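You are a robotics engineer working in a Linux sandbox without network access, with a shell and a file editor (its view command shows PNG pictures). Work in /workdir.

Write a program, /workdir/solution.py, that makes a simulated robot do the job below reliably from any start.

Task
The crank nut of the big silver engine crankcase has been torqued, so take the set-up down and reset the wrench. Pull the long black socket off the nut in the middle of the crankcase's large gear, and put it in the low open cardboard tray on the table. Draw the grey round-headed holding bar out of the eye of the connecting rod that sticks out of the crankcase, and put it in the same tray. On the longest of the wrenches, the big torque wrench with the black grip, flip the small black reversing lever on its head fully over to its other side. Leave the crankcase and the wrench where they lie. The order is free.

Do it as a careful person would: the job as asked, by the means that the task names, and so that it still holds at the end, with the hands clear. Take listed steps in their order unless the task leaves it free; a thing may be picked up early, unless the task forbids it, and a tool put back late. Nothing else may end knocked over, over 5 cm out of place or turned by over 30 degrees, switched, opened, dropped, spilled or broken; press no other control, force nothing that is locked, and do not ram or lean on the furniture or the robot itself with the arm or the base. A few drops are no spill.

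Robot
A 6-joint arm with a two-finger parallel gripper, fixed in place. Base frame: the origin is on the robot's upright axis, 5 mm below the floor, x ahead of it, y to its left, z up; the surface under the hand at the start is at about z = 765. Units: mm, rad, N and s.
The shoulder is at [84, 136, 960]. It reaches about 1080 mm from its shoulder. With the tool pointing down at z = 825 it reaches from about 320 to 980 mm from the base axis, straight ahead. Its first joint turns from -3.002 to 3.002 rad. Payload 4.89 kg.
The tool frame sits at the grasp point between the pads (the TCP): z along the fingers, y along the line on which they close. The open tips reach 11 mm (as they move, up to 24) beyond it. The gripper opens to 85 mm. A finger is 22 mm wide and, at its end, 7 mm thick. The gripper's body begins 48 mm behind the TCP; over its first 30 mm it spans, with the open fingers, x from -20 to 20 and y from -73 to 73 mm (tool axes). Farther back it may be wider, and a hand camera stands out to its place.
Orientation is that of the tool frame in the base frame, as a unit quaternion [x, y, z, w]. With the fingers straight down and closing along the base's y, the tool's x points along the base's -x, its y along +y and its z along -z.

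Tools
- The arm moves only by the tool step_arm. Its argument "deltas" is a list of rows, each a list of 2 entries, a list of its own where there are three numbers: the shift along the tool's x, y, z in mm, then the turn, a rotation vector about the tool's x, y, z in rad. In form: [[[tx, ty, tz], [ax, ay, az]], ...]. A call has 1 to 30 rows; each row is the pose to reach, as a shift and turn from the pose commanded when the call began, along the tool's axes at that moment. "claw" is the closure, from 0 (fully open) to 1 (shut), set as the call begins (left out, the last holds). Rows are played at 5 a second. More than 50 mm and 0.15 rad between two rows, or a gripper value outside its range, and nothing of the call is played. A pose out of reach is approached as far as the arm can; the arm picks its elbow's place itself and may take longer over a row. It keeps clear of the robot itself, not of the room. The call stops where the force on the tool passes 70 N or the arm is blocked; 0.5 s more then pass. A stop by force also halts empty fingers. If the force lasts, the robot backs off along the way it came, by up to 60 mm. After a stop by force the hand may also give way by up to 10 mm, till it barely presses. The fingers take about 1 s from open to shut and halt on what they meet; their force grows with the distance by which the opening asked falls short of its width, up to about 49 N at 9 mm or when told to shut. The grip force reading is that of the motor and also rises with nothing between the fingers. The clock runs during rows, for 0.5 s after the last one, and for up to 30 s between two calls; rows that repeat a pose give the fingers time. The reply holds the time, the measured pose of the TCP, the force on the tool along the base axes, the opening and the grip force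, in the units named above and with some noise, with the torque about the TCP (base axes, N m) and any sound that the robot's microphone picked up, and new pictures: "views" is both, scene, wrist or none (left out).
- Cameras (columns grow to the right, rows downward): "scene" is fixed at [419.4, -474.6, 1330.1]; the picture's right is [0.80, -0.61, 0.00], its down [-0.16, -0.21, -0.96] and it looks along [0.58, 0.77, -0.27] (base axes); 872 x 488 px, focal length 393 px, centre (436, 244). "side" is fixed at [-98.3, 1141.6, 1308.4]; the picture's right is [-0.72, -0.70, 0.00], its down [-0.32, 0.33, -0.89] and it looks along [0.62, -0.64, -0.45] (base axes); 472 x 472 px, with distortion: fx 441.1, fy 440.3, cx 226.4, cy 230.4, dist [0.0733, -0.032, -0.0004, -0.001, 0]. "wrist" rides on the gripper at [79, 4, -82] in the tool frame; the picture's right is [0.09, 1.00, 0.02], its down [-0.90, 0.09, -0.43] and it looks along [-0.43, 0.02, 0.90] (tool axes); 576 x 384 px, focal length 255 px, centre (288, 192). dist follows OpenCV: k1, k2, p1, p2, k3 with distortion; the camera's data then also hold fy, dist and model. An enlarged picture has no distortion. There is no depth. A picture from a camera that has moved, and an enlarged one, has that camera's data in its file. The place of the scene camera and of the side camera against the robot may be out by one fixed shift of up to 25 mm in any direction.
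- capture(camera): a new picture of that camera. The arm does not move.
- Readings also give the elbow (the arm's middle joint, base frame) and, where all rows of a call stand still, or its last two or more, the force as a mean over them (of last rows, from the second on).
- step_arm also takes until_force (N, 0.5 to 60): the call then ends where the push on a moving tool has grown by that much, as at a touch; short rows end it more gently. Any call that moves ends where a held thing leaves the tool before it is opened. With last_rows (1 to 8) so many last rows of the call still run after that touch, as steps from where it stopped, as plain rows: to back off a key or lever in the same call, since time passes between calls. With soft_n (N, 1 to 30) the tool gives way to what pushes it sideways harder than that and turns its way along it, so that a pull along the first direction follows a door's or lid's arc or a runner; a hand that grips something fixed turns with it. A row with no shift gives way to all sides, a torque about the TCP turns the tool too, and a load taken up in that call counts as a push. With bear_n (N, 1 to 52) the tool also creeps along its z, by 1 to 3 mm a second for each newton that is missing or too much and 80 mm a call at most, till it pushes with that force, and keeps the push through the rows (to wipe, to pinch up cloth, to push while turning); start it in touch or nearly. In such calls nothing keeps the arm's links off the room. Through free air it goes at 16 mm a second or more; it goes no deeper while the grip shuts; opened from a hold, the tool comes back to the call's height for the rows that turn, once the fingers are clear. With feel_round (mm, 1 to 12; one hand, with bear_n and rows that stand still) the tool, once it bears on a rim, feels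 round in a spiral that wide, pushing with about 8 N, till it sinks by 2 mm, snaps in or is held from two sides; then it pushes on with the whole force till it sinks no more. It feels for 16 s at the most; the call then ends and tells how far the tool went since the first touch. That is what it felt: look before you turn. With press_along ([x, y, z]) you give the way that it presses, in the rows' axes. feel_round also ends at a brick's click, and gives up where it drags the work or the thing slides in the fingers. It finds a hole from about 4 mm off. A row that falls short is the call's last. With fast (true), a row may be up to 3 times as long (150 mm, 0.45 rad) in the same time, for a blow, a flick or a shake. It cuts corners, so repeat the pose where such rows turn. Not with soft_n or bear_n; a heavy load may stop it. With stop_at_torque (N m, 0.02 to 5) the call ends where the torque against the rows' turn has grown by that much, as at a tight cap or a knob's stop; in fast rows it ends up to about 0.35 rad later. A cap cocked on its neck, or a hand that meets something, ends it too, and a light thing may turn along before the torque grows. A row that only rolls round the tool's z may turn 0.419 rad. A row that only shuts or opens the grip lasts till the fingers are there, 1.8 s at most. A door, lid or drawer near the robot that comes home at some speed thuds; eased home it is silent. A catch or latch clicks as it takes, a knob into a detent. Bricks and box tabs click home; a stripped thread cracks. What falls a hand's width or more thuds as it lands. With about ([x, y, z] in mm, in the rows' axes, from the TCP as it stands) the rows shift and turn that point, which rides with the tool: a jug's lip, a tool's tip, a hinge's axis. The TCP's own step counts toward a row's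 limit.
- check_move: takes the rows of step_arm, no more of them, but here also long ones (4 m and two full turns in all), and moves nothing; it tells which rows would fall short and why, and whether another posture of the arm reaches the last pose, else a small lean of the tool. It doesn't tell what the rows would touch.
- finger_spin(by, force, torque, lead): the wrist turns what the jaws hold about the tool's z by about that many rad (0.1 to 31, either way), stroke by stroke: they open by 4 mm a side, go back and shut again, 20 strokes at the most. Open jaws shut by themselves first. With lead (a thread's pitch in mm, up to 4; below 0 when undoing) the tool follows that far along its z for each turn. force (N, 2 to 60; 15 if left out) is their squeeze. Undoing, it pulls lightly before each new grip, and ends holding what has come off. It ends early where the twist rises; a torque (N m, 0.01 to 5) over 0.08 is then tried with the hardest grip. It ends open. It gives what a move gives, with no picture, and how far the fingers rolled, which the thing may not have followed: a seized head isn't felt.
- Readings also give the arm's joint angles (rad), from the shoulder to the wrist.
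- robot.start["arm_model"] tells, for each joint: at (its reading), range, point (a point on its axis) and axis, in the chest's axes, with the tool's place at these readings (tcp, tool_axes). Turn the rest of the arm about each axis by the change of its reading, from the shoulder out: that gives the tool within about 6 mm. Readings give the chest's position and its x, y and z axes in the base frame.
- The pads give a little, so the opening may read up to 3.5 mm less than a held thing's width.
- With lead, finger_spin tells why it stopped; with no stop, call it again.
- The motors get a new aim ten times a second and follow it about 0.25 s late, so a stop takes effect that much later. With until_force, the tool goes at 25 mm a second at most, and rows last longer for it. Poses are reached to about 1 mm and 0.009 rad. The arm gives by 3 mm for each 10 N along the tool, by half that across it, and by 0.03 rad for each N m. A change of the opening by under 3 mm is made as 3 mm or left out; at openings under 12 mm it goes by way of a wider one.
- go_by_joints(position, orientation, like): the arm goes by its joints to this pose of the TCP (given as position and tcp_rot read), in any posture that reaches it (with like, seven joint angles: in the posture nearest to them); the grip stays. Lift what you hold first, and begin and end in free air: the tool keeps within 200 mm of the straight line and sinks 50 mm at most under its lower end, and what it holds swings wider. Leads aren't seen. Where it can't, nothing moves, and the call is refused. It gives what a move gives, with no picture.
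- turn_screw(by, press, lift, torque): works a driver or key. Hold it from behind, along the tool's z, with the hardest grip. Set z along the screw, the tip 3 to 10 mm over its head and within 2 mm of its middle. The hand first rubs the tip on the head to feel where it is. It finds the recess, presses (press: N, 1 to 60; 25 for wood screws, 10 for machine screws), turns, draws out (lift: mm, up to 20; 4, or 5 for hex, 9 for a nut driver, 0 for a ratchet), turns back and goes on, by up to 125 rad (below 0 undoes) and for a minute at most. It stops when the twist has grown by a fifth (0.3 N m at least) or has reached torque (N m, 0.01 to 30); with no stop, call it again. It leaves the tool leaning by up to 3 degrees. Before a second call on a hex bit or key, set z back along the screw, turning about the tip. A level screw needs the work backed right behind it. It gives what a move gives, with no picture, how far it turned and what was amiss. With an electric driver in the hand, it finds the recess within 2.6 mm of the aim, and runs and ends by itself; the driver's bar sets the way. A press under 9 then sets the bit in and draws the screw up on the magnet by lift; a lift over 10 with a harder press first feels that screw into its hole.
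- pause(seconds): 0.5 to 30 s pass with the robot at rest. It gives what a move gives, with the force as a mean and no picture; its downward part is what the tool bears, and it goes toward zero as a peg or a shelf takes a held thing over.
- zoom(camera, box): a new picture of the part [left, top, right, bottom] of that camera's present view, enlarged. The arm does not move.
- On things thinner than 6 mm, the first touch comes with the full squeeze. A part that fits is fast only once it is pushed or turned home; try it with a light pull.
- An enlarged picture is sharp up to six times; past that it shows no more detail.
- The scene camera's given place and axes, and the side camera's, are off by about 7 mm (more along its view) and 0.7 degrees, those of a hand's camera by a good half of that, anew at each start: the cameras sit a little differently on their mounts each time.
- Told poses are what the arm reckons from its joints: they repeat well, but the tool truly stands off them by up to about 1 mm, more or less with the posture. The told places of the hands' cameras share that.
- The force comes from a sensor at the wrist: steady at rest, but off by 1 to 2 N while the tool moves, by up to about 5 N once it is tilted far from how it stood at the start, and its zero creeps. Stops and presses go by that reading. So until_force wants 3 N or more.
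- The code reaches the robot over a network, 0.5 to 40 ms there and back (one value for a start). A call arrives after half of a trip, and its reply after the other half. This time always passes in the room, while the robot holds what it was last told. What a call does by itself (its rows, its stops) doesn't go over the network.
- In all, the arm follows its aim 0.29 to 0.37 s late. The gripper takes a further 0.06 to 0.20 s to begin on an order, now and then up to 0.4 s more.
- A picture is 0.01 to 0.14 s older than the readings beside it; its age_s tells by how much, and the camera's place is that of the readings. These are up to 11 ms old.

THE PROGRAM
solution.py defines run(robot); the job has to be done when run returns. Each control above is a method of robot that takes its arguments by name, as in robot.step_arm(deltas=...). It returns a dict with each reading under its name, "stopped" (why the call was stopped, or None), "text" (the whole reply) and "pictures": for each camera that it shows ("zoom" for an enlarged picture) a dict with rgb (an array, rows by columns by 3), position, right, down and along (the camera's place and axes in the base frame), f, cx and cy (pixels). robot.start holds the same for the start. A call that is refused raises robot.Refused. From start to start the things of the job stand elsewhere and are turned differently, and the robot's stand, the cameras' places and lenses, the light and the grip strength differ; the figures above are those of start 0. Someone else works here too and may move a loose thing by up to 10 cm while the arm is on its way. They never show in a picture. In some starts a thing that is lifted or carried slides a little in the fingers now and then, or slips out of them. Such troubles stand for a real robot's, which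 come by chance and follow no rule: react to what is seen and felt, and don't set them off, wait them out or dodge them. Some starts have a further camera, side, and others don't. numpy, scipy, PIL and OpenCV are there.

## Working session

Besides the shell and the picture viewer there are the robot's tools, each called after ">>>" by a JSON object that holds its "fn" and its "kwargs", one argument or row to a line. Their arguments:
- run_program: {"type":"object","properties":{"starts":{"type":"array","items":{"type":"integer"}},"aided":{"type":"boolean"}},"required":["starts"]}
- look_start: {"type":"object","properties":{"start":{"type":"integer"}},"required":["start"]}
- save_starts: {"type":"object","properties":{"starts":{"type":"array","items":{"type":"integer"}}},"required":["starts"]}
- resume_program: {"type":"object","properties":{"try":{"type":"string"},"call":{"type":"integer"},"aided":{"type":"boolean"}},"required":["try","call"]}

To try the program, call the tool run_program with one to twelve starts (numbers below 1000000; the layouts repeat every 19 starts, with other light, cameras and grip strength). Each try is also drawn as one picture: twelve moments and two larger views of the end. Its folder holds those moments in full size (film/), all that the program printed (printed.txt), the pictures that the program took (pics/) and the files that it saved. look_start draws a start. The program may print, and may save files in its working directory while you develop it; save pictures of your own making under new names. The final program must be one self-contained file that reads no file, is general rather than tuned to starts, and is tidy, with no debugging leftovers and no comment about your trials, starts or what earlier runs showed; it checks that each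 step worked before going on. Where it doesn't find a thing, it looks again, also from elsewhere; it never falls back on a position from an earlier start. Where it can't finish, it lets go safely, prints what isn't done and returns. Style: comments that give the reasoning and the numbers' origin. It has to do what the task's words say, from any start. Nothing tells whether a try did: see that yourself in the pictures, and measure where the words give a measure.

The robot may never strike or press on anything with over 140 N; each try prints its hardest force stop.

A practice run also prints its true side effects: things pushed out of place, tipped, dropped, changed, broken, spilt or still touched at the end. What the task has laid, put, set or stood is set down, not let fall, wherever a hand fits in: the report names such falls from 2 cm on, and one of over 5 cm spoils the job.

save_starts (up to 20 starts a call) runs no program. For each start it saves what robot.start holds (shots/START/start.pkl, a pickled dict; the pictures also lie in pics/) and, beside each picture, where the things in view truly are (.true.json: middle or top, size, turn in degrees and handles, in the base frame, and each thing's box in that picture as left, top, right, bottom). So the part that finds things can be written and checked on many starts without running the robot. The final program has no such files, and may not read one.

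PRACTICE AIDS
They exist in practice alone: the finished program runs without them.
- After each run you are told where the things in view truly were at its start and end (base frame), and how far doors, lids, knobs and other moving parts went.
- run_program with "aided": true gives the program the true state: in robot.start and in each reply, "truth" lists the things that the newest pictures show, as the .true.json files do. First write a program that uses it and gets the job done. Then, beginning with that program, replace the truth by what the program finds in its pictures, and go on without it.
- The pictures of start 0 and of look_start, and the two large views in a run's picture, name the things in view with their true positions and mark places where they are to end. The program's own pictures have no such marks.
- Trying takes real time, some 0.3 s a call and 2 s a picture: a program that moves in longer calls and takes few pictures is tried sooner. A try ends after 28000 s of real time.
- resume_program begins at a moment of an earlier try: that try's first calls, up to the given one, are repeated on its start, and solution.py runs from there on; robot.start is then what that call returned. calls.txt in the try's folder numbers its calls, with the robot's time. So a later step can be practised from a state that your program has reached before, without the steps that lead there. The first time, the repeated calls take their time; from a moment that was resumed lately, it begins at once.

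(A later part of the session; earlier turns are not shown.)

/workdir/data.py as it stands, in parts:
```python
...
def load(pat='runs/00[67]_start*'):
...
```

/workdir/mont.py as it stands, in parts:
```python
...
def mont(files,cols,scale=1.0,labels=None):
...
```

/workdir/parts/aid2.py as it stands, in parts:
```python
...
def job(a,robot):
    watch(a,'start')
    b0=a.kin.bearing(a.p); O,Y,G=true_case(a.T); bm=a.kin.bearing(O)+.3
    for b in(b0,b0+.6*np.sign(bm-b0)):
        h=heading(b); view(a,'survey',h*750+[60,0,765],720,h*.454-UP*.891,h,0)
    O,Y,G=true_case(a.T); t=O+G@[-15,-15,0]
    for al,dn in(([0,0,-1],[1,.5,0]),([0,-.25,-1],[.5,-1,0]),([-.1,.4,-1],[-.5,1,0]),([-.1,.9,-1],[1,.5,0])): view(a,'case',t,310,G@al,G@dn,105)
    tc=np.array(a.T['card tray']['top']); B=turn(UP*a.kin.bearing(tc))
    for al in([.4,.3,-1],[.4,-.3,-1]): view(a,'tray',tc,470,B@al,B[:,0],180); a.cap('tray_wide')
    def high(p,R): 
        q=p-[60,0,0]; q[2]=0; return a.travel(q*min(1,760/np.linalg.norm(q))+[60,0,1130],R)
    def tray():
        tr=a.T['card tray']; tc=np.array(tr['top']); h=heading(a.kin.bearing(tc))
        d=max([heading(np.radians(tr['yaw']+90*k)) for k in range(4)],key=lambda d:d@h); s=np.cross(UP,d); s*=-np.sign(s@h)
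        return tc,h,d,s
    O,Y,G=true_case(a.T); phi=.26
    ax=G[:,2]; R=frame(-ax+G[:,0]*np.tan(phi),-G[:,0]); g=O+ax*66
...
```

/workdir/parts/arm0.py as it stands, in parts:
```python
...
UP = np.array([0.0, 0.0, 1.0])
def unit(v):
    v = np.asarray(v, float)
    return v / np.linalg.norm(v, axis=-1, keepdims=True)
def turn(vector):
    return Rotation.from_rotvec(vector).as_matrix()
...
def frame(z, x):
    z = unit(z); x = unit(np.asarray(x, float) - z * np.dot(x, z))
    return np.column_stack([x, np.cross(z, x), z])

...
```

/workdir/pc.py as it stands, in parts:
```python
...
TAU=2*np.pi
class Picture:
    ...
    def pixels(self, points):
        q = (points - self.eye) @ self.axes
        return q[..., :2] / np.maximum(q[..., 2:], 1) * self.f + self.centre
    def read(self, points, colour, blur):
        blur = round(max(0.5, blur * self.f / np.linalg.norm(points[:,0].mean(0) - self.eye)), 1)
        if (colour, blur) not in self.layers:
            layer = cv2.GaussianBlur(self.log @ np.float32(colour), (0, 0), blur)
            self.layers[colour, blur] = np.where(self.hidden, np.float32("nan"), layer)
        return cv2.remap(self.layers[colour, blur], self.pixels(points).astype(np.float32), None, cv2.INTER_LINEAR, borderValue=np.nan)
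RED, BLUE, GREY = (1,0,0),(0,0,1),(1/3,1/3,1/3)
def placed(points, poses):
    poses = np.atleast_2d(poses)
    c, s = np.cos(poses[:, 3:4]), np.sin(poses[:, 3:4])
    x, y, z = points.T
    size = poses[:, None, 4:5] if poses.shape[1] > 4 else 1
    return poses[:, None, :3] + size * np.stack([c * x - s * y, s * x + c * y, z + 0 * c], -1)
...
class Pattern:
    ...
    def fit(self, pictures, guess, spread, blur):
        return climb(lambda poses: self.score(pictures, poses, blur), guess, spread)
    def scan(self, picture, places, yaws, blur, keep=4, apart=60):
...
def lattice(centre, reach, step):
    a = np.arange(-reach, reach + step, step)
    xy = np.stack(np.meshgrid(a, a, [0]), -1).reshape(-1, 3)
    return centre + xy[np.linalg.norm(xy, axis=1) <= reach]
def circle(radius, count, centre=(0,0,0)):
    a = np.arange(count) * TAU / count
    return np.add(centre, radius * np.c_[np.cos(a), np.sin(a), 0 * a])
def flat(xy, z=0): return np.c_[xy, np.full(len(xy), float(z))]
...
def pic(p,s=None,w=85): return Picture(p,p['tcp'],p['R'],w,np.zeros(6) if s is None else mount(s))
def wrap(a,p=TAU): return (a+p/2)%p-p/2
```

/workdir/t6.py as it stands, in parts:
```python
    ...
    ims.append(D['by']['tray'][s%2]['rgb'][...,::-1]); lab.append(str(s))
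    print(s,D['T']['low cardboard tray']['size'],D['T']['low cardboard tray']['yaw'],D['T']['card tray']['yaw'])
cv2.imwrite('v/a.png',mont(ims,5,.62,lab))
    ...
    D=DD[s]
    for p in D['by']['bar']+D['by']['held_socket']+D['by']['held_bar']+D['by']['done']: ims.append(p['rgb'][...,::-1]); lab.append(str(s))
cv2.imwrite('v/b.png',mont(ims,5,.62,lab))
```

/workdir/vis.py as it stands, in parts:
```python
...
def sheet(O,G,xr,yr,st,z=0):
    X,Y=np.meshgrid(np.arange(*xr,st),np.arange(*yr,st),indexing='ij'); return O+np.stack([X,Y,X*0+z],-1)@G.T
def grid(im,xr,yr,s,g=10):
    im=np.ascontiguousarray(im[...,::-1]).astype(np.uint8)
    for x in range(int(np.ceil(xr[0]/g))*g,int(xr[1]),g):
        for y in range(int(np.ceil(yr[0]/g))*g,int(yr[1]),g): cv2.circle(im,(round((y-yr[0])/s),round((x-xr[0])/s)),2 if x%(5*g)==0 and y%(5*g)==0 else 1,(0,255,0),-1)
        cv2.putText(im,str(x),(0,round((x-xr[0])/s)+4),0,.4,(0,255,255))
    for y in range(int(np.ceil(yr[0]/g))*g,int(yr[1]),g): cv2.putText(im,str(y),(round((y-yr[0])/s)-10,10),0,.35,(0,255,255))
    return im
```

View /workdir/v/a.png

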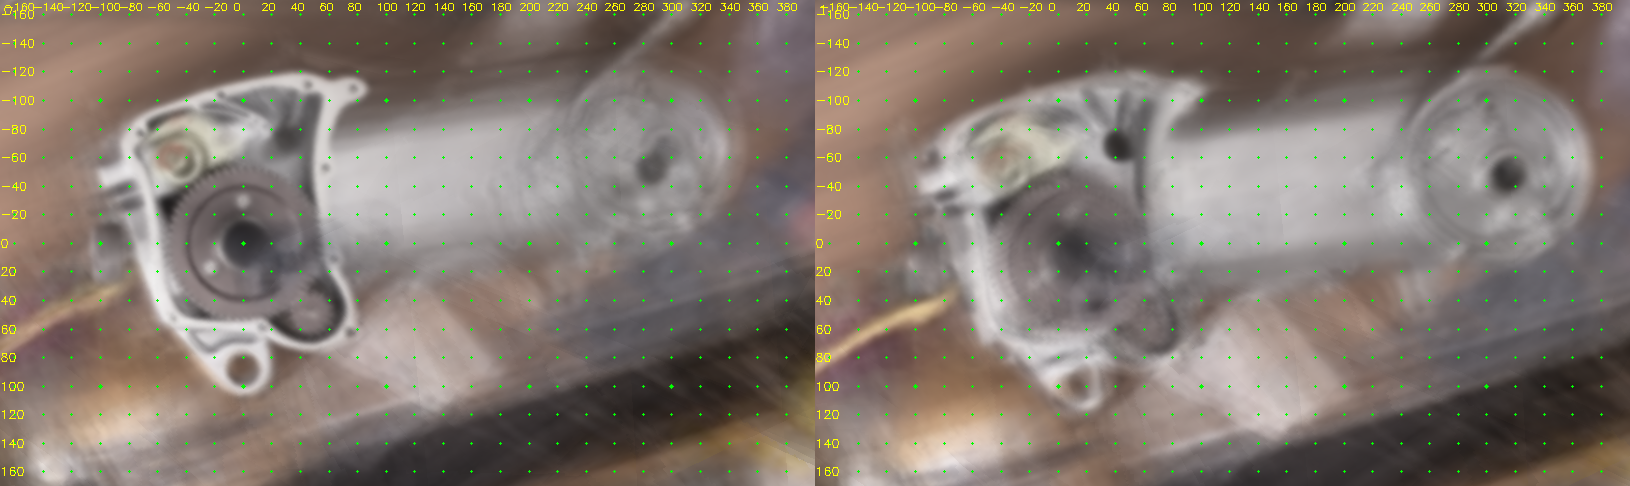

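```bash
cd /workdir && cat >> pc.py <<'E'
def along_outline(corners, spacing, closed=True):
    """Points along a polyline in a plane z = const, and the normals to its right."""
    corners = np.asarray(corners, float)
    if closed: corners=np.vstack([corners,corners[:1]])
    sides = np.diff(corners, axis=0)
    run = np.r_[0, np.cumsum(np.linalg.norm(sides, axis=1))]
    at = np.arange(spacing / 2, run[-1], spacing)
    i = np.searchsorted(run, at) - 1
    return corners[i] + unit(sides[i]) * (at - run[i])[:, None], np.cross(unit(sides[i]), UP)
class Sketch(Pattern):
    def __init__(self, colour, *parts):
        self.colour=colour; self.points=np.vstack([p for p,_ in parts]); self.shade=np.concatenate([np.full(len(p),v,np.float32) for p,v in parts])
        self.shade=unit(self.shade-self.shade.mean()).astype(np.float32)
    def score(self,pictures,poses,blur):
        out=0
        for p in pictures:
            v=p.read(placed(self.points,poses),self.colour,blur); seen=np.isfinite(v); v=np.where(seen,v,0)
            v=(v-v.sum(1,keepdims=True)/np.maximum(1,seen.sum(1,keepdims=True)))*seen
            out=out+v@self.shade/np.sqrt((v*v).sum(1)+len(self.shade)*.1**2)
        return out/len(pictures)
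TILT=turn([0,-np.radians(26.6),0])
E
cat > t7.py <<'E'
from pc import *
DD=load()
GASKET=flat([(-113,40),(-107,0),(-87,-62),(-72,-80),(-50,-72),(-30,-65),(30,-56),(53,-48),(59,14),(71,34),(71,60),(60,74),(35,73),(10,61),(-60,54),(-106,61)])
g,n=along_outline(GASKET,14)
free=(g[:,0]<-70)
arm=flat([(x,y) for x in(-65,-15) for y in range(100,300,35)],-40); side=flat([(x,y) for x in(-125,50) for y in range(120,260,35)],-40)
socket=np.array([[0,0,z] for z in range(0,90,12)],float)
gear=np.vstack([circle(44,14),circle(28,6)])
M={}
for nm,col in (('B',BLUE),('S',(-.6,0,1.6))):
    M['sk'+nm]=Sketch(col,(g,1),(g-n*10,.35),((g+n*14)[free],.3),(gear,.4),(socket,0),(arm,.85),(side,.35),(flat([(-57,-43),(-75,-30),(-70,-10),(66,-25),(70,0)]),.8))
tot={k:[] for k in M}
for s,D in DD.items():
  for p in D['by']['survey']:
    P=pic(p);O=D['O']-D['G'][:,2]*4.3; line=f'{s}'
    for k,CASE in M.items():
      t=time.time()
      c=CASE.scan(P,lattice([60,0,765+156],1080,12),np.arange(36)*TAU/36,5)
      r=sorted([CASE.fit([P],g_,[6,6,8,.1],2.5) for g_ in c],key=lambda r:-r[0])
      vis=np.isfinite(P.read(placed(g@TILT.T,np.r_[O,D['yaw']]),BLUE,2)).mean() if 0 else 0
      if not hasattr(CASE,'t'): 
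          CASE.t=1; CASE.points=CASE.points@TILT.T; continue
      vis=np.isfinite(P.read(placed(CASE.points,np.r_[O,D['yaw']]),BLUE,2)).mean()
      ok=[a for a,b in r if np.linalg.norm(b[:3]-O)<35 and abs(wrap(b[3]-D['yaw']))<.2]; bad=[a for a,b in r if a not in ok]
      line+=f' | {k} vis {vis:.2f} true {max(ok,default=0):.2f} false {max(bad):.2f} err {np.linalg.norm(r[0][1][:3]-O):.0f} {time.time()-t:.1f}s'
    print(line)
E
python t7.py
```

```text
1
1 | skB vis 0.92 true 0.62 false 0.45 err 11 1.5s | skS vis 0.92 true 0.59 false 0.44 err 9 1.7s
2 | skB vis 1.00 true 0.69 false 0.50 err 15 1.3s | skS vis 1.00 true 0.69 false 0.51 err 9 1.5s
2 | skB vis 0.95 true 0.70 false 0.48 err 10 1.3s | skS vis 0.95 true 0.68 false 0.47 err 9 1.4s
3 | skB vis 0.68 true 0.00 false 0.46 err 242 1.4s | skS vis 0.68 true 0.00 false 0.47 err 242 1.3s
3 | skB vis 0.47 true 0.00 false 0.44 err 276 1.4s | skS vis 0.47 true 0.00 false 0.45 err 279 1.3s
4 | skB vis 0.51 true 0.00 false 0.48 err 316 1.6s | skS vis 0.51 true 0.00 false 0.49 err 319 1.6s
4 | skB vis 0.62 true 0.00 false 0.50 err 168 1.5s | skS vis 0.62 true 0.00 false 0.50 err 167 1.7s
5 | skB vis 0.73 true 0.61 false 0.46 err 23 1.5s | skS vis 0.73 true 0.58 false 0.46 err 18 1.5s
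5 | skB vis 0.34 true 0.00 false 0.38 err 388 1.5s | skS vis 0.34 true 0.00 false 0.40 err 242 1.6s
6 | skB vis 0.66 true 0.00 false 0.49 err 138 1.6s | skS vis 0.66 true 0.00 false 0.50 err 138 1.6s
6 | skB vis 0.51 true 0.00 false 0.40 err 232 1.7s | skS vis 0.51 true 0.00 false 0.41 err 232 1.5s
7 | skB vis 0.91 true 0.61 false 0.49 err 31 1.4s | skS vis 0.91 true 0.61 false 0.47 err 30 1.4s
7 | skB vis 0.99 true 0.75 false 0.46 err 22 1.4s | skS vis 0.99 true 0.75 false 0.46 err 21 1.3s
8 | skB vis 0.97 true 0.71 false 0.43 err 15 1.8s | skS vis 0.97 true 0.72 false 0.46 err 12 1.8s
8 | skB vis 0.97 true 0.70 false 0.47 err 11 1.8s | skS vis 0.97 true 0.69 false 0.47 err 10 1.8s
9 | skB vis 0.99 true 0.73 false 0.47 err 4 1.7s | skS vis 0.99 true 0.69 false 0.48 err 4 1.8s
9 | skB vis 0.59 true 0.00 false 0.41 err 572 1.7s | skS vis 0.59 true 0.00 false 0.41 err 279 1.7s
10 | skB vis 1.00 true 0.64 false 0.53 err 23 1.7s | skS vis 1.00 true 0.65 false 0.53 err 22 1.7s
10 | skB vis 1.00 true 0.72 false 0.45 err 13 1.7s | skS vis 1.00 true 0.71 false 0.47 err 13 1.9s
11 | skB vis 0.72 true 0.62 false 0.50 err 6 1.4s | skS vis 0.72 true 0.62 false 0.50 err 5 1.4s
11 | skB vis 0.74 true 0.64 false 0.44 err 10 1.3s | skS vis 0.74 true 0.63 false 0.46 err 10 1.3s
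12 | skB vis 1.00 true 0.70 false 0.47 err 24 1.6s | skS vis 1.00 true 0.71 false 0.46 err 22 1.6s
12 | skB vis 1.00 true 0.72 false 0.48 err 8 1.7s | skS vis 1.00 true 0.71 false 0.49 err 7 1.7s
13 | skB vis 0.70 true 0.00 false 0.48 err 134 1.5s | skS vis 0.70 true 0.00 false 0.49 err 135 1.5s
13 | skB vis 0.49 true 0.00 false 0.43 err 545 1.5s | skS vis 0.49 true 0.00 false 0.43 err 545 1.4s
14 | skB vis 0.98 true 0.72 false 0.43 err 16 1.5s | skS vis 0.98 true 0.71 false 0.44 err 15 1.5s
14 | skB vis 0.98 true 0.71 false 0.46 err 21 1.6s | skS vis 0.98 true 0.70 false 0.46 err 19 1.5s
15 | skB vis 0.97 true 0.74 false 0.50 err 10 1.5s | skS vis 0.97 true 0.72 false 0.51 err 10 1.5s
15 | skB vis 0.98 true 0.69 false 0.45 err 13 1.5s | skS vis 0.98 true 0.69 false 0.46 err 12 1.5s
16 | skB vis 0.94 true 0.70 false 0.44 err 9 1.3s | skS vis 0.94 true 0.70 false 0.44 err 9 1.6s
16 | skB vis 0.93 true 0.70 false 0.45 err 9 1.5s | skS vis 0.93 true 0.70 false 0.48 err 9 1.3s
17 | skB vis 0.51 true 0.00 false 0.43 err 271 1.8s | skS vis 0.51 true 0.00 false 0.45 err 269 1.7s
17 | skB vis 0.97 true 0.69 false 0.49 err 14 1.7s | skS vis 0.97 true 0.68 false 0.48 err 15 1.5s
18 | skB vis 0.03 true 0.00 false 0.42 err 676 1.5s | skS vis 0.03 true 0.00 false 0.44 err 676 1.4s
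18 | skB vis 0.90 true 0.71 false 0.46 err 15 1.4s | skS vis 0.90 true 0.70 false 0.49 err 15 1.6s
19 | skB vis 0.88 true 0.69 false 0.44 err 12 1.6s | skS vis 0.88 true 0.67 false 0.45 err 11 1.6s
19 | skB vis 0.88 true 0.69 false 0.46 err 20 1.7s | skS vis 0.88 true 0.68 false 0.45 err 18 1.7s
```

```bash
cd /workdir && cat > t9.py <<'E'
from pc import *
DD=load()
def strip(x0,x1,ys,z=0,step=25): return flat([(x,y) for x in np.arange(x0,x1+1,step) for y in ys],z)
c=np.array([-200,0,0])
WR=Sketch(RED,(strip(-275,-25,(-7,7))-c,.3),(strip(-430,-355,(-9,0,9))-c,0),(strip(-10,40,(-8,8))-c,.2),(strip(-275,-50,(-22,22))-c,.9),(strip(-430,-305,(-27,27))-c,1),(strip(-485,-460,(-12,12))-c,1),(strip(-335,-290,(0,),step=45)-c,1))
def box(a,b,z): return flat([(-a,-b),(a,-b),(a,b),(-a,b)],z)
rim,n=along_outline(box(90.5,110.5,50),33.5)
TR=Sketch(RED,(rim-n*14,0),(flat(lattice([0,0,0],70,35)[:,:2],25),0),(rim+n*12,1),(rim+n*32,1))
for s,D in DD.items():
  piv=D['O']+D['Y']@[-130.664,174.938,-136.518]; ax=D['Y']@unit([.03,1,0]); W=np.r_[piv-ax*200-UP*12,np.arctan2(ax[1],ax[0])]
  t=D['T']['card tray']; T=np.r_[t['top'][:2],D['table'],np.radians(t['yaw'])]
  for p in D['by']['survey']:
    P=pic(p,s); line=f'{s}'
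    for k,M,true,yaws,step,per in (('wr',WR,W,np.arange(72)*TAU/72,12,TAU),('tr',TR,T,np.arange(15)*np.pi/15,15,np.pi)):
      t=time.time()
      c=M.scan(P,lattice([60,0,true[2]],1080,step),yaws,6)
      r=sorted([M.fit([P],g_,[6,6,0,.04],2.5) for g_ in c],key=lambda r:-r[0])
      vis=np.isfinite(P.read(placed(M.points,true),BLUE,2)).mean()
      ok=[a for a,b in r if np.linalg.norm(b[:3]-true[:3])<35 and abs(wrap(b[3]-true[3],per))<.2]; bad=[a for a,b in r if np.linalg.norm(b[:3]-true[:3])>130 or (k=='wr' and a not in ok)]
      line+=f' | {k} vis {vis:.2f} true {max(ok,default=0):.2f} false {max(bad,default=0):.2f} err {np.linalg.norm(r[0][1][:3]-true[:3]):.0f} {np.degrees(wrap(r[0][1][3]-true[3],per)):.0f} {time.time()-t:.1f}s'
    print(line)
E
python t9.py
```

```text
1 | wr vis 0.59 true 0.00 false 0.61 err 164 -178 2.4s | tr vis 1.00 true 0.74 false 0.49 err 2 2 0.3s
1 | wr vis 1.00 true 0.69 false 0.66 err 13 3 2.4s | tr vis 1.00 true 0.73 false 0.52 err 17 0 0.4s
2 | wr vis 1.00 true 0.77 false 0.56 err 12 -1 1.9s | tr vis 0.76 true 0.64 false 0.53 err 17 0 0.3s
2 | wr vis 1.00 true 0.71 false 0.67 err 16 2 2.1s | tr vis 1.00 true 0.00 false 0.56 err 20 89 0.3s
3 | wr vis 1.00 true 0.74 false 0.56 err 3 0 2.0s | tr vis 1.00 true 0.74 false 0.50 err 9 -1 0.3s
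3 | wr vis 0.82 true 0.00 false 0.61 err 365 -31 2.0s | tr vis 1.00 true 0.73 false 0.56 err 10 5 0.3s
4 | wr vis 1.00 true 0.70 false 0.55 err 14 3 2.1s | tr vis 0.72 true 0.00 false 0.54 err 4 78 0.3s
4 | wr vis 1.00 true 0.78 false 0.60 err 8 -0 2.2s | tr vis 0.51 true 0.62 false 0.51 err 31 -3 0.4s
5 | wr vis 1.00 true 0.71 false 0.59 err 14 3 2.0s | tr vis 1.00 true 0.00 false 0.54 err 48 -5 0.3s
5 | wr vis 0.82 true 0.00 false 0.63 err 63 0 1.9s | tr vis 1.00 true 0.62 false 0.56 err 28 -1 0.3s
6 | wr vis 1.00 true 0.72 false 0.62 err 15 2 2.0s | tr vis 1.00 true 0.71 false 0.55 err 15 -0 0.3s
6 | wr vis 0.82 true 0.00 false 0.60 err 123 180 2.0s | tr vis 1.00 true 0.00 false 0.58 err 15 -88 0.4s
7 | wr vis 0.95 true 0.77 false 0.56 err 11 0 1.7s | tr vis 0.00 true 0.00 false 0.56 err 492 56 0.2s
7 | wr vis 1.00 true 0.76 false 0.61 err 4 1 1.6s | tr vis 1.00 true 0.71 false 0.49 err 27 8 0.3s
8 | wr vis 1.00 true 0.75 false 0.64 err 6 0 2.3s | tr vis 1.00 true 0.68 false 0.54 err 29 -7 0.4s
8 | wr vis 1.00 true 0.66 false 0.59 err 15 3 2.4s | tr vis 1.00 true 0.75 false 0.56 err 11 -0 0.4s
9 | wr vis 1.00 true 0.65 false 0.58 err 15 3 2.3s | tr vis 1.00 true 0.73 false 0.51 err 29 0 0.4s
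9 | wr vis 0.76 true 0.00 false 0.61 err 377 -29 2.3s | tr vis 1.00 true 0.78 false 0.53 err 23 3 0.4s
10 | wr vis 1.00 true 0.78 false 0.63 err 12 -1 2.2s | tr vis 0.01 true 0.00 false 0.54 err 593 52 0.4s
10 | wr vis 1.00 true 0.75 false 0.57 err 7 -1 2.2s | tr vis 1.00 true 0.00 false 0.50 err 36 1 0.3s
11 | wr vis 1.00 true 0.66 false 0.60 err 15 1 1.6s | tr vis 0.75 true 0.00 false 0.59 err 6 81 0.3s
11 | wr vis 1.00 true 0.81 false 0.61 err 10 -1 1.6s | tr vis 0.29 true 0.00 false 0.51 err 494 60 0.3s
12 | wr vis 1.00 true 0.78 false 0.59 err 12 -1 2.0s | tr vis 0.13 true 0.00 false 0.56 err 660 59 0.3s
12 | wr vis 1.00 true 0.69 false 0.62 err 13 3 2.1s | tr vis 1.00 true 0.68 false 0.54 err 15 0 0.3s
13 | wr vis 1.00 true 0.61 false 0.66 err 516 28 1.9s | tr vis 1.00 true 0.77 false 0.54 err 16 -0 0.3s
13 | wr vis 0.95 true 0.00 false 0.60 err 517 27 1.9s | tr vis 1.00 true 0.77 false 0.57 err 9 0 0.3s
14 | wr vis 1.00 true 0.73 false 0.57 err 13 3 1.9s | tr vis 0.94 true 0.00 false 0.59 err 39 -5 0.3s
14 | wr vis 1.00 true 0.75 false 0.60 err 6 -1 2.1s | tr vis 0.24 true 0.00 false 0.48 err 592 49 0.3s
15 | wr vis 1.00 true 0.71 false 0.59 err 5 -0 2.1s | tr vis 0.34 true 0.00 false 0.54 err 54 -85 0.3s
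15 | wr vis 1.00 true 0.71 false 0.64 err 19 0 2.0s | tr vis 1.00 true 0.76 false 0.60 err 33 1 0.3s
16 | wr vis 1.00 true 0.77 false 0.65 err 9 -1 1.7s | tr vis 0.38 true 0.00 false 0.55 err 50 -3 0.3s
16 | wr vis 0.97 true 0.67 false 0.58 err 22 0 1.6s | tr vis 0.81 true 0.66 false 0.48 err 39 -7 0.2s
17 | wr vis 0.76 true 0.00 false 0.62 err 374 -30 1.9s | tr vis 1.00 true 0.79 false 0.52 err 8 1 0.3s
17 | wr vis 1.00 true 0.66 false 0.59 err 15 3 1.9s | tr vis 1.00 true 0.70 false 0.53 err 11 -1 0.3s
18 | wr vis 0.56 true 0.00 false 0.61 err 162 -178 1.7s | tr vis 1.00 true 0.71 false 0.51 err 27 -3 0.2s
18 | wr vis 1.00 true 0.68 false 0.56 err 22 2 1.7s | tr vis 1.00 true 0.64 false 0.58 err 45 2 0.3s
19 | wr vis 1.00 true 0.68 false 0.58 err 15 3 1.9s | tr vis 0.84 true 0.61 false 0.56 err 11 -1 0.3s
19 | wr vis 1.00 true 0.78 false 0.58 err 6 -1 1.8s | tr vis 0.28 true 0.00 false 0.53 err 563 -75 0.3s
```

```bash
cd /workdir && cat >> pc.py <<'E'
class Outline(Pattern):
    def __init__(self, colour, contrast, *sides):
        self.colour, self.contrast = colour, contrast
        self.points=np.vstack([p for p,_ in sides]); self.normals=np.vstack([n for _,n in sides])
        member=np.repeat(np.eye(len(sides)),[len(p) for p,_ in sides],axis=0); self.share=(member/member.sum(0)).astype(np.float32)
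    def parts(self,pictures,poses,blur):
        probes=placed(np.vstack([self.points-2*blur*self.normals,self.points+2*blur*self.normals]),poses); out=0
        for p in pictures:
            dark,light=np.split(p.read(probes,self.colour,blur),2,axis=1); d=np.nan_to_num(light-dark)
            out=out+(d/(np.abs(d)+self.contrast))@self.share
        return out/len(pictures)
    def score(self,pictures,poses,blur):
        out=self.parts(pictures,poses,blur)
        return (out.mean(1)+out.min(1))/2
def edge(a,b,z,spacing): return along_outline(flat([a,b],z),spacing,False)
E
cat > t9.py <<'E'
from pc import *
DD=load()
def sym(x0,y0,x1,y1,sp): return [edge((x0+200,-y0),(x1+200,-y1),0,sp),edge((x1+200,y1),(x0+200,y0),0,sp)]
WR=Outline(RED,.15,*sym(-275,11.5,-150,11.5,31),*sym(-150,11.5,-30,11.5,30),*sym(-440,16,-350,16,22),edge((-243,12),(-243,-12),0,12))
cs=[(-90.5,-110.5),(90.5,-110.5),(90.5,110.5),(-90.5,110.5)]
TR=Outline(RED,.15,*[edge(cs[i-1],cs[i],50,20) for i in range(4)])
for s,D in DD.items():
  piv=D['O']+D['Y']@[-130.664,174.938,-136.518]; ax=D['Y']@unit([.03,1,0]); W=np.r_[piv-ax*200-UP*10,np.arctan2(ax[1],ax[0])]
  t=D['T']['card tray']; T=np.r_[t['top'][:2],D['table'],np.radians(t['yaw'])]
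  for p in D['by']['survey']:
    P=pic(p,s); line=f'{s}'
    for k,M,true,yaws,step,per,bl in (('wr',WR,W,np.arange(90)*TAU/90,10,TAU,4),('tr',TR,T,np.arange(18)*np.pi/18,12,np.pi,5)):
      t=time.time()
      c=M.scan(P,lattice([60,0,true[2]],1080,step),yaws,bl)
      if k=='tr': c=c+[g+[0,0,0,np.pi/2] for g in c]
      r=sorted([M.fit([P],g_,[6,6,0,.04],2.2) for g_ in c],key=lambda r:-r[0])
      vis=np.isfinite(P.read(placed(M.points,true),BLUE,2)).mean()
      ok=[a for a,b in r if np.linalg.norm(b[:3]-true[:3])<35 and abs(wrap(b[3]-true[3],per))<.2]; bad=[a for a,b in r if a not in ok and  (np.linalg.norm(b[:3]-true[:3])>50 or k=='wr')]
      line+=f' | {k} vis {vis:.2f} true {max(ok,default=0):.2f} false {max(bad,default=0):.2f} err {np.linalg.norm(r[0][1][:3]-true[:3]):.0f} {np.degrees(wrap(r[0][1][3]-true[3],per)):.0f} {time.time()-t:.1f}s'
    print(line)
E
python t9.py
```

```text
Traceback (most recent call last):
  File "/workdir/t9.py", line 14, in <module>
    c=M.scan(P,lattice([60,0,true[2]],1080,step),yaws,bl)
  File "/workdir/pc.py", line 62, in scan
    places = places[np.isfinite(picture.read(places[:, None], self.colour, blur)[:, 0])]
                                ~~~~~~~~~~~~^^^^^^^^^^^^^^^^^^^^^^^^^^^^^^^^^^^^
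  File "/workdir/pc.py", line 33, in read
    return cv2.remap(self.layers[colour, blur], self.pixels(points).astype(np.float32), None, cv2.INTER_LINEAR, borderValue=np.nan)
           ~~~~~~~~~^^^^^^^^^^^^^^^^^^^^^^^^^^^^^^^^^^^^^^^^^^^^^^^^^^^^^^^^^^^^^^^^^^^^^^^^^^^^^^^^^^^^^^^^^^^^^^^^^^^^^^^^^^^^^^^
cv2.error: OpenCV(4.12.0) /io/opencv/modules/imgproc/src/imgwarp.cpp:1713: error: (-215:Assertion failed) dst.cols < SHRT_MAX && dst.rows < SHRT_MAX && src.cols < SHRT_MAX && src.rows < SHRT_MAX in function 'remap'
```

```bash
cd /workdir && python - <<'E'
s=open('pc.py').read()
s=s.replace("places = places[np.isfinite(picture.read(places[:, None], self.colour, blur)[:, 0])]","places = places[picture.shows(places)]")
s=s.replace("    def read(self, points, colour, blur):","""    def shows(self, points):
        u, v = np.moveaxis(np.rint(self.pixels(points)).astype(int), -1, 0)
        rows, columns = self.hidden.shape
        return (u >= 0) & (u < columns) & (v >= 0) & (v < rows) & ~self.hidden[v % rows, u % columns]
    def read(self, points, colour, blur):""")
open('pc.py','w').write(s)
E
python t9.py
```

```text
1 | wr vis 0.62 true 0.00 false 0.38 err 134 -173 2.8s | tr vis 1.00 true 0.55 false 0.29 err 4 1 0.6s
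1 | wr vis 1.00 true 0.53 false 0.42 err 15 1 2.5s | tr vis 1.00 true 0.35 false 0.34 err 1 8 0.6s
2 | wr vis 1.00 true 0.00 false 0.46 err 242 130 2.2s | tr vis 0.72 true 0.00 false 0.39 err 439 64 0.5s
2 | wr vis 1.00 true 0.58 false 0.44 err 18 1 2.1s | tr vis 1.00 true 0.32 false 0.37 err 27 -88 0.5s
3 | wr vis 1.00 true 0.56 false 0.42 err 17 0 2.1s | tr vis 1.00 true 0.49 false 0.27 err 8 -0 0.5s
3 | wr vis 0.77 true 0.00 false 0.50 err 57 -180 2.0s | tr vis 1.00 true 0.50 false 0.31 err 7 0 0.5s
4 | wr vis 1.00 true 0.53 false 0.44 err 19 1 2.1s | tr vis 0.68 true 0.00 false 0.33 err 440 22 0.5s
4 | wr vis 1.00 true 0.26 false 0.29 err 428 -51 2.3s | tr vis 0.50 true 0.00 false 0.27 err 367 -27 0.5s
5 | wr vis 1.00 true 0.55 false 0.42 err 17 1 1.9s | tr vis 1.00 true 0.33 false 0.38 err 535 -27 0.5s
5 | wr vis 0.77 true 0.00 false 0.53 err 18 175 2.1s | tr vis 1.00 true 0.35 false 0.34 err 22 0 0.5s
6 | wr vis 1.00 true 0.56 false 0.43 err 32 -1 2.2s | tr vis 1.00 true 0.45 false 0.35 err 6 -1 0.5s
6 | wr vis 0.77 true 0.00 false 0.52 err 18 174 2.1s | tr vis 1.00 true 0.44 false 0.41 err 8 -2 0.5s
7 | wr vis 1.00 true 0.60 false 0.35 err 17 0 1.7s | tr vis 0.00 true 0.00 false 0.36 err 541 15 0.5s
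7 | wr vis 1.00 true 0.00 false 0.37 err 93 -178 1.9s | tr vis 1.00 true 0.52 false 0.32 err 6 0 0.5s
8 | wr vis 1.00 true 0.50 false 0.32 err 20 0 2.4s | tr vis 1.00 true 0.00 false 0.33 err 23 -19 0.6s
8 | wr vis 1.00 true 0.54 false 0.38 err 18 2 2.3s | tr vis 1.00 true 0.33 false 0.32 err 19 -2 0.6s
9 | wr vis 1.00 true 0.50 false 0.43 err 19 -0 2.5s | tr vis 1.00 true 0.46 false 0.28 err 32 0 0.6s
9 | wr vis 0.69 true 0.00 false 0.45 err 20 -178 2.4s | tr vis 1.00 true 0.41 false 0.36 err 22 1 0.6s
10 | wr vis 1.00 true 0.58 false 0.38 err 20 -0 2.5s | tr vis 0.00 true 0.00 false 0.37 err 661 14 0.6s
10 | wr vis 1.00 true 0.50 false 0.35 err 17 -0 2.6s | tr vis 1.00 true 0.00 false 0.42 err 801 3 0.6s
11 | wr vis 1.00 true 0.54 false 0.43 err 16 0 2.2s | tr vis 0.75 true 0.31 false 0.29 err 8 1 0.5s
11 | wr vis 1.00 true 0.00 false 0.39 err 15 179 2.0s | tr vis 0.33 true 0.00 false 0.34 err 798 -86 0.5s
12 | wr vis 1.00 true 0.00 false 0.42 err 13 178 2.6s | tr vis 0.10 true 0.00 false 0.37 err 517 21 0.6s
12 | wr vis 1.00 true 0.48 false 0.43 err 15 1 2.8s | tr vis 1.00 true 0.41 false 0.34 err 16 0 0.6s
13 | wr vis 1.00 true 0.49 false 0.39 err 16 -0 2.6s | tr vis 1.00 true 0.48 false 0.39 err 3 -1 0.6s
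13 | wr vis 0.92 true 0.00 false 0.51 err 19 174 2.6s | tr vis 1.00 true 0.44 false 0.37 err 13 4 0.5s
14 | wr vis 1.00 true 0.57 false 0.39 err 15 2 2.3s | tr vis 0.97 true 0.00 false 0.36 err 37 -0 0.6s
14 | wr vis 1.00 true 0.00 false 0.43 err 392 -46 2.4s | tr vis 0.30 true 0.00 false 0.31 err 929 66 0.6s
15 | wr vis 1.00 true 0.51 false 0.37 err 15 -0 2.2s | tr vis 0.35 true 0.00 false 0.34 err 463 -75 0.6s
15 | wr vis 1.00 true 0.56 false 0.39 err 18 0 2.3s | tr vis 1.00 true 0.37 false 0.39 err 839 26 0.6s
16 | wr vis 1.00 true 0.49 false 0.39 err 18 -1 2.0s | tr vis 0.38 true 0.00 false 0.29 err 823 -3 0.5s
16 | wr vis 1.00 true 0.57 false 0.40 err 20 1 2.0s | tr vis 0.78 true 0.00 false 0.34 err 644 61 0.5s
17 | wr vis 0.62 true 0.00 false 0.37 err 37 175 2.3s | tr vis 1.00 true 0.50 false 0.33 err 6 2 0.6s
17 | wr vis 1.00 true 0.52 false 0.35 err 16 -0 2.3s | tr vis 1.00 true 0.49 false 0.28 err 3 1 0.5s
18 | wr vis 0.54 true 0.00 false 0.45 err 158 -179 2.0s | tr vis 1.00 true 0.44 false 0.32 err 25 -1 0.5s
18 | wr vis 1.00 true 0.56 false 0.40 err 17 2 2.0s | tr vis 1.00 true 0.00 false 0.34 err 50 -5 0.5s
19 | wr vis 1.00 true 0.55 false 0.47 err 16 1 2.4s | tr vis 0.80 true 0.00 false 0.34 err 517 38 0.6s
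19 | wr vis 1.00 true 0.00 false 0.44 err 491 -61 2.5s | tr vis 0.35 true 0.00 false 0.32 err 567 -76 0.6s
```

```bash
cd /workdir && cat > t10.py <<'E'
from pc import *
from vis import sheet,grid
DD=load()
W=[];T=[];acc=[];acc0=[]
def rgb(P,S): return np.stack([P.read(S,c,.1) for c in (RED,(0,1,0),BLUE)],-1)
def show(m): return np.clip(np.exp(np.nan_to_num(m,nan=3))-12,0,255).astype(np.uint8)
for s,D in DD.items():
  piv=D['O']+D['Y']@[-130.664,174.938,-136.518]; ax=D['Y']@unit([.026,1,0])
  t=D['T']['card tray']; c=np.r_[t['top'][:2],D['table']]; F=turn(UP*np.radians(t['yaw']))*D['T']['low cardboard tray']['size'][1]/221
  for p in D['by']['survey']:
    P=pic(p,s); W.append(rgb(P,sheet(piv,frame(UP,ax),(-490,90),(-60,60),.8,-10)))
  for p in D['by']['tray']:
    P=pic(p,s); acc.append(rgb(P,sheet(c,F,(-130,130),(-150,150),.4,50))); acc0.append(rgb(P,sheet(c,F,(-130,130),(-150,150),.4,4)))
a=grid(show(np.nanmean(W,0)),(-490,90),(-60,60),.8,20)
def ed(acc):
    g=[np.hypot(*np.gradient(cv2.GaussianBlur(x.mean(2),(0,0),1.5))) for x in acc]
    return np.repeat(np.clip(np.nan_to_num(np.nanmean(g,0))*6000,0,255)[...,None],3,2)
b=mont([grid(x,(-130,130),(-150,150),.4) for x in (show(np.nanmean(acc,0)),ed(acc))],2)
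o=np.zeros((725,150+b.shape[1],3),np.uint8); o[:,:150]=a; o[:b.shape[0],150:]=b
cv2.imwrite('v/a.png',o)
E
python t10.py 2>&1 | grep -v Warn | tail -3
```

```text
(no output)
```

View /workdir/v/a.png

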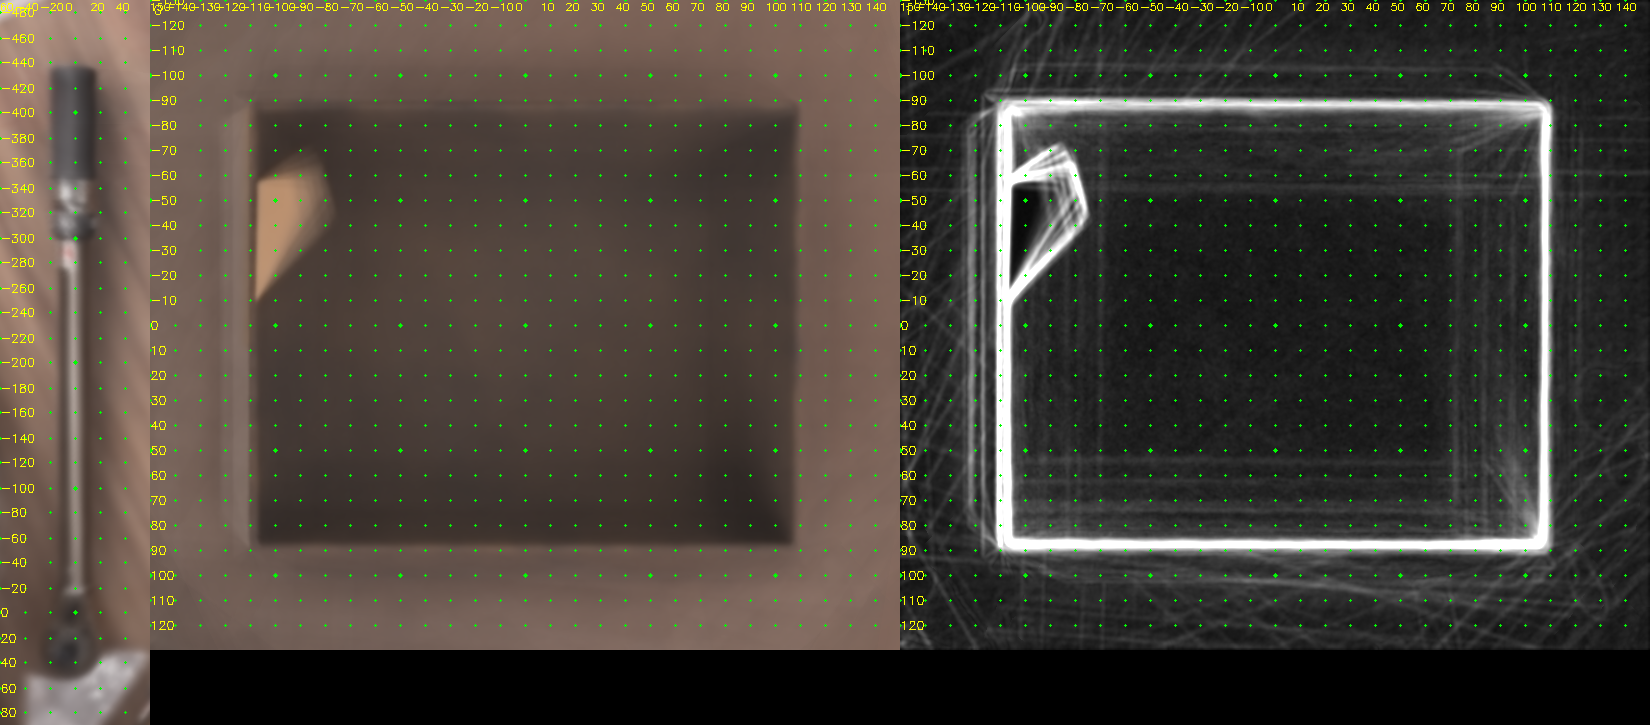

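```bash
cd /workdir && cat >> pc.py <<'E'
class Parts(Pattern):
    def __init__(self,*parts): self.parts=parts; self.points=np.vstack([p.points for p in parts])
    def score(self,pictures,poses,blur):
        s=np.array([p.score(pictures,poses,blur) for p in self.parts]); return (s.mean(0)+s.min(0))/2
E
cat > t9.py <<'E'
from pc import *
DD=load()
def strip(x0,x1,ys,z=0,step=25): return flat([(x+200,y) for x in np.arange(x0,x1+1,step) for y in ys],z)
WR=Parts(*[Sketch(RED,(strip(-270,-30,(7*k,),step=30),.3),(strip(-425,-355,(9*k,),step=35),0),(strip(-270,-30,(22*k,),step=30),.9),(strip(-425,-355,(29*k,),step=35),1)) for k in(-1,1)],
  Sketch(RED,(strip(-425,-358,(-8,8),step=33),0),(strip(-425,-358,(-30,30),step=33),1),(strip(-475,-450,(-8,8)),1),(strip(-335,-290,(0,0),step=45),1),(strip(5,35,(0,),step=15),0)))
cs=[(-88,-108),(88,-108),(88,108),(-88,108)]
def side(i):
    p,n=edge(cs[i-1],cs[i],50,36); return Sketch(RED,(p-n*12,.2),(p-n*45,0),(p+n*12,1),(p+n*35,1))
TR=Parts(*map(side,range(4)))
for s,D in DD.items():
  piv=D['O']+D['Y']@[-130.664,174.938,-136.518]; ax=D['Y']@unit([.03,1,0]); W=np.r_[piv-ax*200-UP*10,np.arctan2(ax[1],ax[0])]
  t=D['T']['card tray']; T=np.r_[t['top'][:2],D['table'],np.radians(t['yaw'])]
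  for p in D['by']['survey']:
    P=pic(p,s); line=f'{s}'
    for k,M,true,yaws,step,per,bl in (('wr',WR,W,np.arange(90)*TAU/90,10,TAU,5),('tr',TR,T,np.arange(15)*np.pi/15,15,np.pi,6)):
      t=time.time()
      c=M.scan(P,lattice([60,0,true[2]],1080,step),yaws,bl)
      r=sorted([M.fit([P],g_,[6,6,0,.04],2.5) for g_ in c],key=lambda r:-r[0])
      vis=np.isfinite(P.read(placed(M.points,true),BLUE,2)).mean()
      ok=[a for a,b in r if np.linalg.norm(b[:3]-true[:3])<55 and (k=='tr' or abs(wrap(b[3]-true[3],per))<.2)]; bad=[a for a,b in r if a not in ok and  (np.linalg.norm(b[:3]-true[:3])>90 or k=='wr')]
      line+=f' | {k} vis {vis:.2f} true {max(ok,default=0):.2f} false {max(bad,default=0):.2f} err {np.linalg.norm(r[0][1][:3]-true[:3]):.0f} {np.degrees(wrap(r[0][1][3]-true[3],per)):.0f}'
    print(line)
E
python t9.py
```

```text
1 | wr vis 0.54 true 0.00 false 0.61 err 152 -179 | tr vis 1.00 true 0.68 false 0.42 err 14 -1
1 | wr vis 1.00 true 0.72 false 0.59 err 12 2 | tr vis 1.00 true 0.75 false 0.48 err 15 -1
2 | wr vis 1.00 true 0.76 false 0.51 err 1 0 | tr vis 0.74 true 0.59 false 0.49 err 30 -86
2 | wr vis 1.00 true 0.73 false 0.60 err 16 2 | tr vis 1.00 true 0.67 false 0.54 err 21 86
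3 | wr vis 1.00 true 0.69 false 0.61 err 16 3 | tr vis 1.00 true 0.68 false 0.51 err 6 -0
3 | wr vis 0.72 true 0.00 false 0.60 err 152 -177 | tr vis 1.00 true 0.65 false 0.54 err 9 -3
4 | wr vis 1.00 true 0.71 false 0.57 err 14 2 | tr vis 0.67 true 0.42 false 0.49 err 377 14
4 | wr vis 1.00 true 0.73 false 0.51 err 5 1 | tr vis 0.47 true 0.45 false 0.45 err 489 89
5 | wr vis 1.00 true 0.72 false 0.61 err 14 2 | tr vis 1.00 true 0.55 false 0.55 err 25 -84
5 | wr vis 0.73 true 0.00 false 0.65 err 151 -178 | tr vis 1.00 true 0.56 false 0.54 err 16 -2
6 | wr vis 1.00 true 0.73 false 0.57 err 15 2 | tr vis 1.00 true 0.64 false 0.55 err 13 -2
6 | wr vis 0.77 true 0.00 false 0.62 err 145 -177 | tr vis 1.00 true 0.68 false 0.60 err 16 -82
7 | wr vis 0.96 true 0.76 false 0.60 err 6 0 | tr vis 0.00 true 0.00 false 0.49 err 497 56
7 | wr vis 1.00 true 0.78 false 0.56 err 2 1 | tr vis 1.00 true 0.78 false 0.45 err 6 0
8 | wr vis 1.00 true 0.73 false 0.53 err 2 1 | tr vis 1.00 true 0.71 false 0.44 err 12 -1
8 | wr vis 1.00 true 0.68 false 0.61 err 15 3 | tr vis 1.00 true 0.76 false 0.52 err 11 -1
9 | wr vis 1.00 true 0.70 false 0.54 err 15 2 | tr vis 1.00 true 0.74 false 0.50 err 14 -1
9 | wr vis 0.72 true 0.00 false 0.63 err 154 -178 | tr vis 1.00 true 0.80 false 0.53 err 22 -6
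10 | wr vis 1.00 true 0.75 false 0.56 err 8 -0 | tr vis 0.01 true 0.00 false 0.52 err 609 21
10 | wr vis 1.00 true 0.74 false 0.62 err 3 0 | tr vis 1.00 true 0.63 false 0.52 err 40 -1
11 | wr vis 1.00 true 0.69 false 0.57 err 12 2 | tr vis 0.74 true 0.57 false 0.51 err 1 77
11 | wr vis 1.00 true 0.82 false 0.53 err 5 1 | tr vis 0.30 true 0.00 false 0.51 err 283 -7
12 | wr vis 1.00 true 0.74 false 0.52 err 5 0 | tr vis 0.09 true 0.00 false 0.53 err 642 -71
12 | wr vis 1.00 true 0.70 false 0.65 err 13 2 | tr vis 1.00 true 0.61 false 0.50 err 14 -1
13 | wr vis 1.00 true 0.72 false 0.61 err 3 0 | tr vis 1.00 true 0.62 false 0.54 err 11 0
13 | wr vis 0.94 true 0.60 false 0.67 err 149 -179 | tr vis 1.00 true 0.74 false 0.56 err 8 -1
14 | wr vis 1.00 true 0.73 false 0.62 err 12 3 | tr vis 0.97 true 0.62 false 0.51 err 54 14
14 | wr vis 1.00 true 0.72 false 0.51 err 1 0 | tr vis 0.17 true 0.00 false 0.46 err 576 52
15 | wr vis 1.00 true 0.66 false 0.60 err 16 2 | tr vis 0.34 true 0.00 false 0.52 err 460 -34
15 | wr vis 1.00 true 0.69 false 0.61 err 17 2 | tr vis 1.00 true 0.70 false 0.57 err 26 5
16 | wr vis 1.00 true 0.76 false 0.61 err 2 0 | tr vis 0.35 true 0.00 false 0.48 err 851 -9
16 | wr vis 0.99 true 0.65 false 0.61 err 17 1 | tr vis 0.78 true 0.57 false 0.45 err 10 8
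17 | wr vis 0.72 true 0.00 false 0.63 err 153 -178 | tr vis 1.00 true 0.69 false 0.55 err 9 -1
17 | wr vis 1.00 true 0.69 false 0.57 err 15 2 | tr vis 1.00 true 0.72 false 0.53 err 9 -1
18 | wr vis 0.49 true 0.00 false 0.63 err 151 -178 | tr vis 1.00 true 0.67 false 0.47 err 37 -2
18 | wr vis 1.00 true 0.68 false 0.57 err 16 2 | tr vis 1.00 true 0.65 false 0.52 err 44 3
19 | wr vis 1.00 true 0.73 false 0.55 err 16 2 | tr vis 0.84 true 0.51 false 0.53 err 782 40
19 | wr vis 1.00 true 0.77 false 0.55 err 0 0 | tr vis 0.24 true 0.00 false 0.49 err 337 -38
```

```bash
cd /workdir && cat > t11.py <<'E'
from pc import *
DD=load()
cs=[(-88,-108),(88,-108),(88,108),(-88,108)]
RIM=Outline(RED,.08,*[edge(cs[i-1],cs[i],50,12) for i in range(4)])
def find(P,c):
    g=RIM.scan(P,lattice(c,110,6),np.arange(45)*np.pi/45,2.5,keep=6,apart=12)
    r=[RIM.fit([P],np.r_[x,1],[3,3,0,.03,.02],1.5) for x in g]
    r=[x for x in r if abs(x[1][4]-1)<.08]
    return sorted(r,key=lambda r:-r[0]) or [(0,np.zeros(5))]
for s,D in DD.items():
  t=D['T']['card tray']; T=np.r_[t['top'][:2],D['table'],np.radians(t['yaw'])]; line=f'{s:2d}'
  for p,w in [(p,85) for p in D['by']['tray']+D['by']['tray_wide'][:1]]+[(D['by']['held_socket'][0],36),(D['by']['done'][0],40)]:
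    P=pic(p,s,w); t0=time.time(); r=find(P,T[:3]+[30,20,0])
    bad=[a for a,b in r if np.linalg.norm(b[:3]-T[:3])>8 or abs(wrap(b[3]-T[3],np.pi))>.1]
    line+=f' | {r[0][0]:.2f}/{max(bad,default=0):.2f} e{np.linalg.norm(r[0][1][:3]-T[:3]):.0f} {np.degrees(wrap(r[0][1][3]-T[3],np.pi)):.0f}'
  P=pic(D['by']['survey'][0],s); line+=' || false %.2f'%find(P,D['O']*[1,1,0]+[0,0,D['table']]+D['Y']@[-100,100,0])[0][0]
  print(line,'%.1f'%(time.time()-t0))
E
python t11.py
```

```text
 1 | 0.49/0.45 e2 1 | 0.71/0.50 e5 0 | 0.53/0.40 e2 -1 | 0.47/0.43 e8 -5 | 0.66/0.49 e6 -0 || false 0.26 0.9
 2 | 0.56/0.56 e27 -1 | 0.53/0.53 e17 -2 | 0.56/0.56 e27 -0 | 0.47/0.47 e20 -0 | 0.56/0.56 e13 -0 || false 0.39 0.9
 3 | 0.59/0.59 e12 -1 | 0.56/0.56 e9 -0 | 0.58/0.58 e11 -0 | 0.25/0.25 e103 -50 | 0.67/0.67 e9 -0 || false 0.37 0.9
 4 | 0.53/0.53 e16 -0 | 0.53/0.53 e20 1 | 0.52/0.52 e16 -0 | 0.40/0.30 e6 -1 | 0.62/0.62 e8 -0 || false 0.35 0.9
 5 | 0.51/0.51 e18 -3 | 0.63/0.49 e4 0 | 0.51/0.51 e27 2 | 0.51/0.45 e6 -2 | 0.65/0.42 e5 -1 || false 0.40 0.9
 6 | 0.65/0.55 e8 0 | 0.62/0.62 e6 -1 | 0.64/0.50 e7 -0 | 0.51/0.51 e22 1 | 0.68/0.53 e7 -1 || false 0.38 0.9
 7 | 0.64/0.55 e1 0 | 0.60/0.57 e4 -0 | 0.64/0.48 e2 0 | 0.40/0.39 e5 -1 | 0.67/0.53 e2 1 || false 0.33 0.9
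 8 | 0.53/0.53 e27 1 | 0.64/0.53 e5 -1 | 0.50/0.50 e25 -1 | 0.57/0.57 e10 -1 | 0.65/0.42 e7 0 || false 0.32 0.9
 9 | 0.58/0.58 e10 -1 | 0.60/0.60 e18 1 | 0.54/0.54 e15 1 | 0.36/0.36 e16 -12 | 0.56/0.56 e14 0 || false 0.35 0.9
10 | 0.57/0.57 e26 -1 | 0.59/0.59 e10 3 | 0.50/0.50 e29 -1 | 0.48/0.48 e15 -6 | 0.55/0.49 e8 -2 || false 0.34 0.9
11 | 0.65/0.50 e1 0 | 0.57/0.52 e7 1 | 0.67/0.34 e2 0 | 0.49/0.48 e4 1 | 0.68/0.51 e3 1 || false 0.34 0.8
12 | 0.59/0.59 e9 -1 | 0.52/0.49 e4 -0 | 0.63/0.63 e8 -0 | 0.54/0.53 e4 -0 | 0.61/0.58 e4 -1 || false 0.37 1.0
13 | 0.54/0.51 e6 -0 | 0.58/0.53 e8 1 | 0.53/0.47 e6 -0 | 0.50/0.50 e15 -2 | 0.56/0.53 e6 -1 || false 0.34 0.8
14 | 0.42/0.42 e34 4 | 0.63/0.63 e12 1 | 0.49/0.49 e26 -0 | 0.52/0.52 e11 1 | 0.70/0.70 e11 1 || false 0.36 0.8
15 | 0.67/0.54 e2 0 | 0.60/0.60 e12 0 | 0.62/0.57 e3 0 | 0.59/0.55 e4 0 | 0.62/0.57 e1 -1 || false 0.34 0.8
16 | 0.65/0.62 e6 -2 | 0.60/0.58 e5 -1 | 0.64/0.59 e6 -1 | 0.44/0.43 e8 2 | 0.67/0.62 e7 -2 || false 0.33 0.9
17 | 0.58/0.44 e5 0 | 0.70/0.46 e5 0 | 0.54/0.44 e4 1 | 0.55/0.46 e2 1 | 0.63/0.63 e8 1 || false 0.39 1.1
18 | 0.58/0.58 e17 -1 | 0.58/0.58 e19 -3 | 0.56/0.56 e17 -0 | 0.41/0.41 e13 0 | 0.57/0.57 e14 -1 || false 0.26 0.8
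19 | 0.48/0.48 e23 -0 | 0.61/0.61 e22 -0 | 0.44/0.44 e35 1 | 0.39/0.39 e20 -3 | 0.54/0.54 e18 2 || false 0.40 0.8
```

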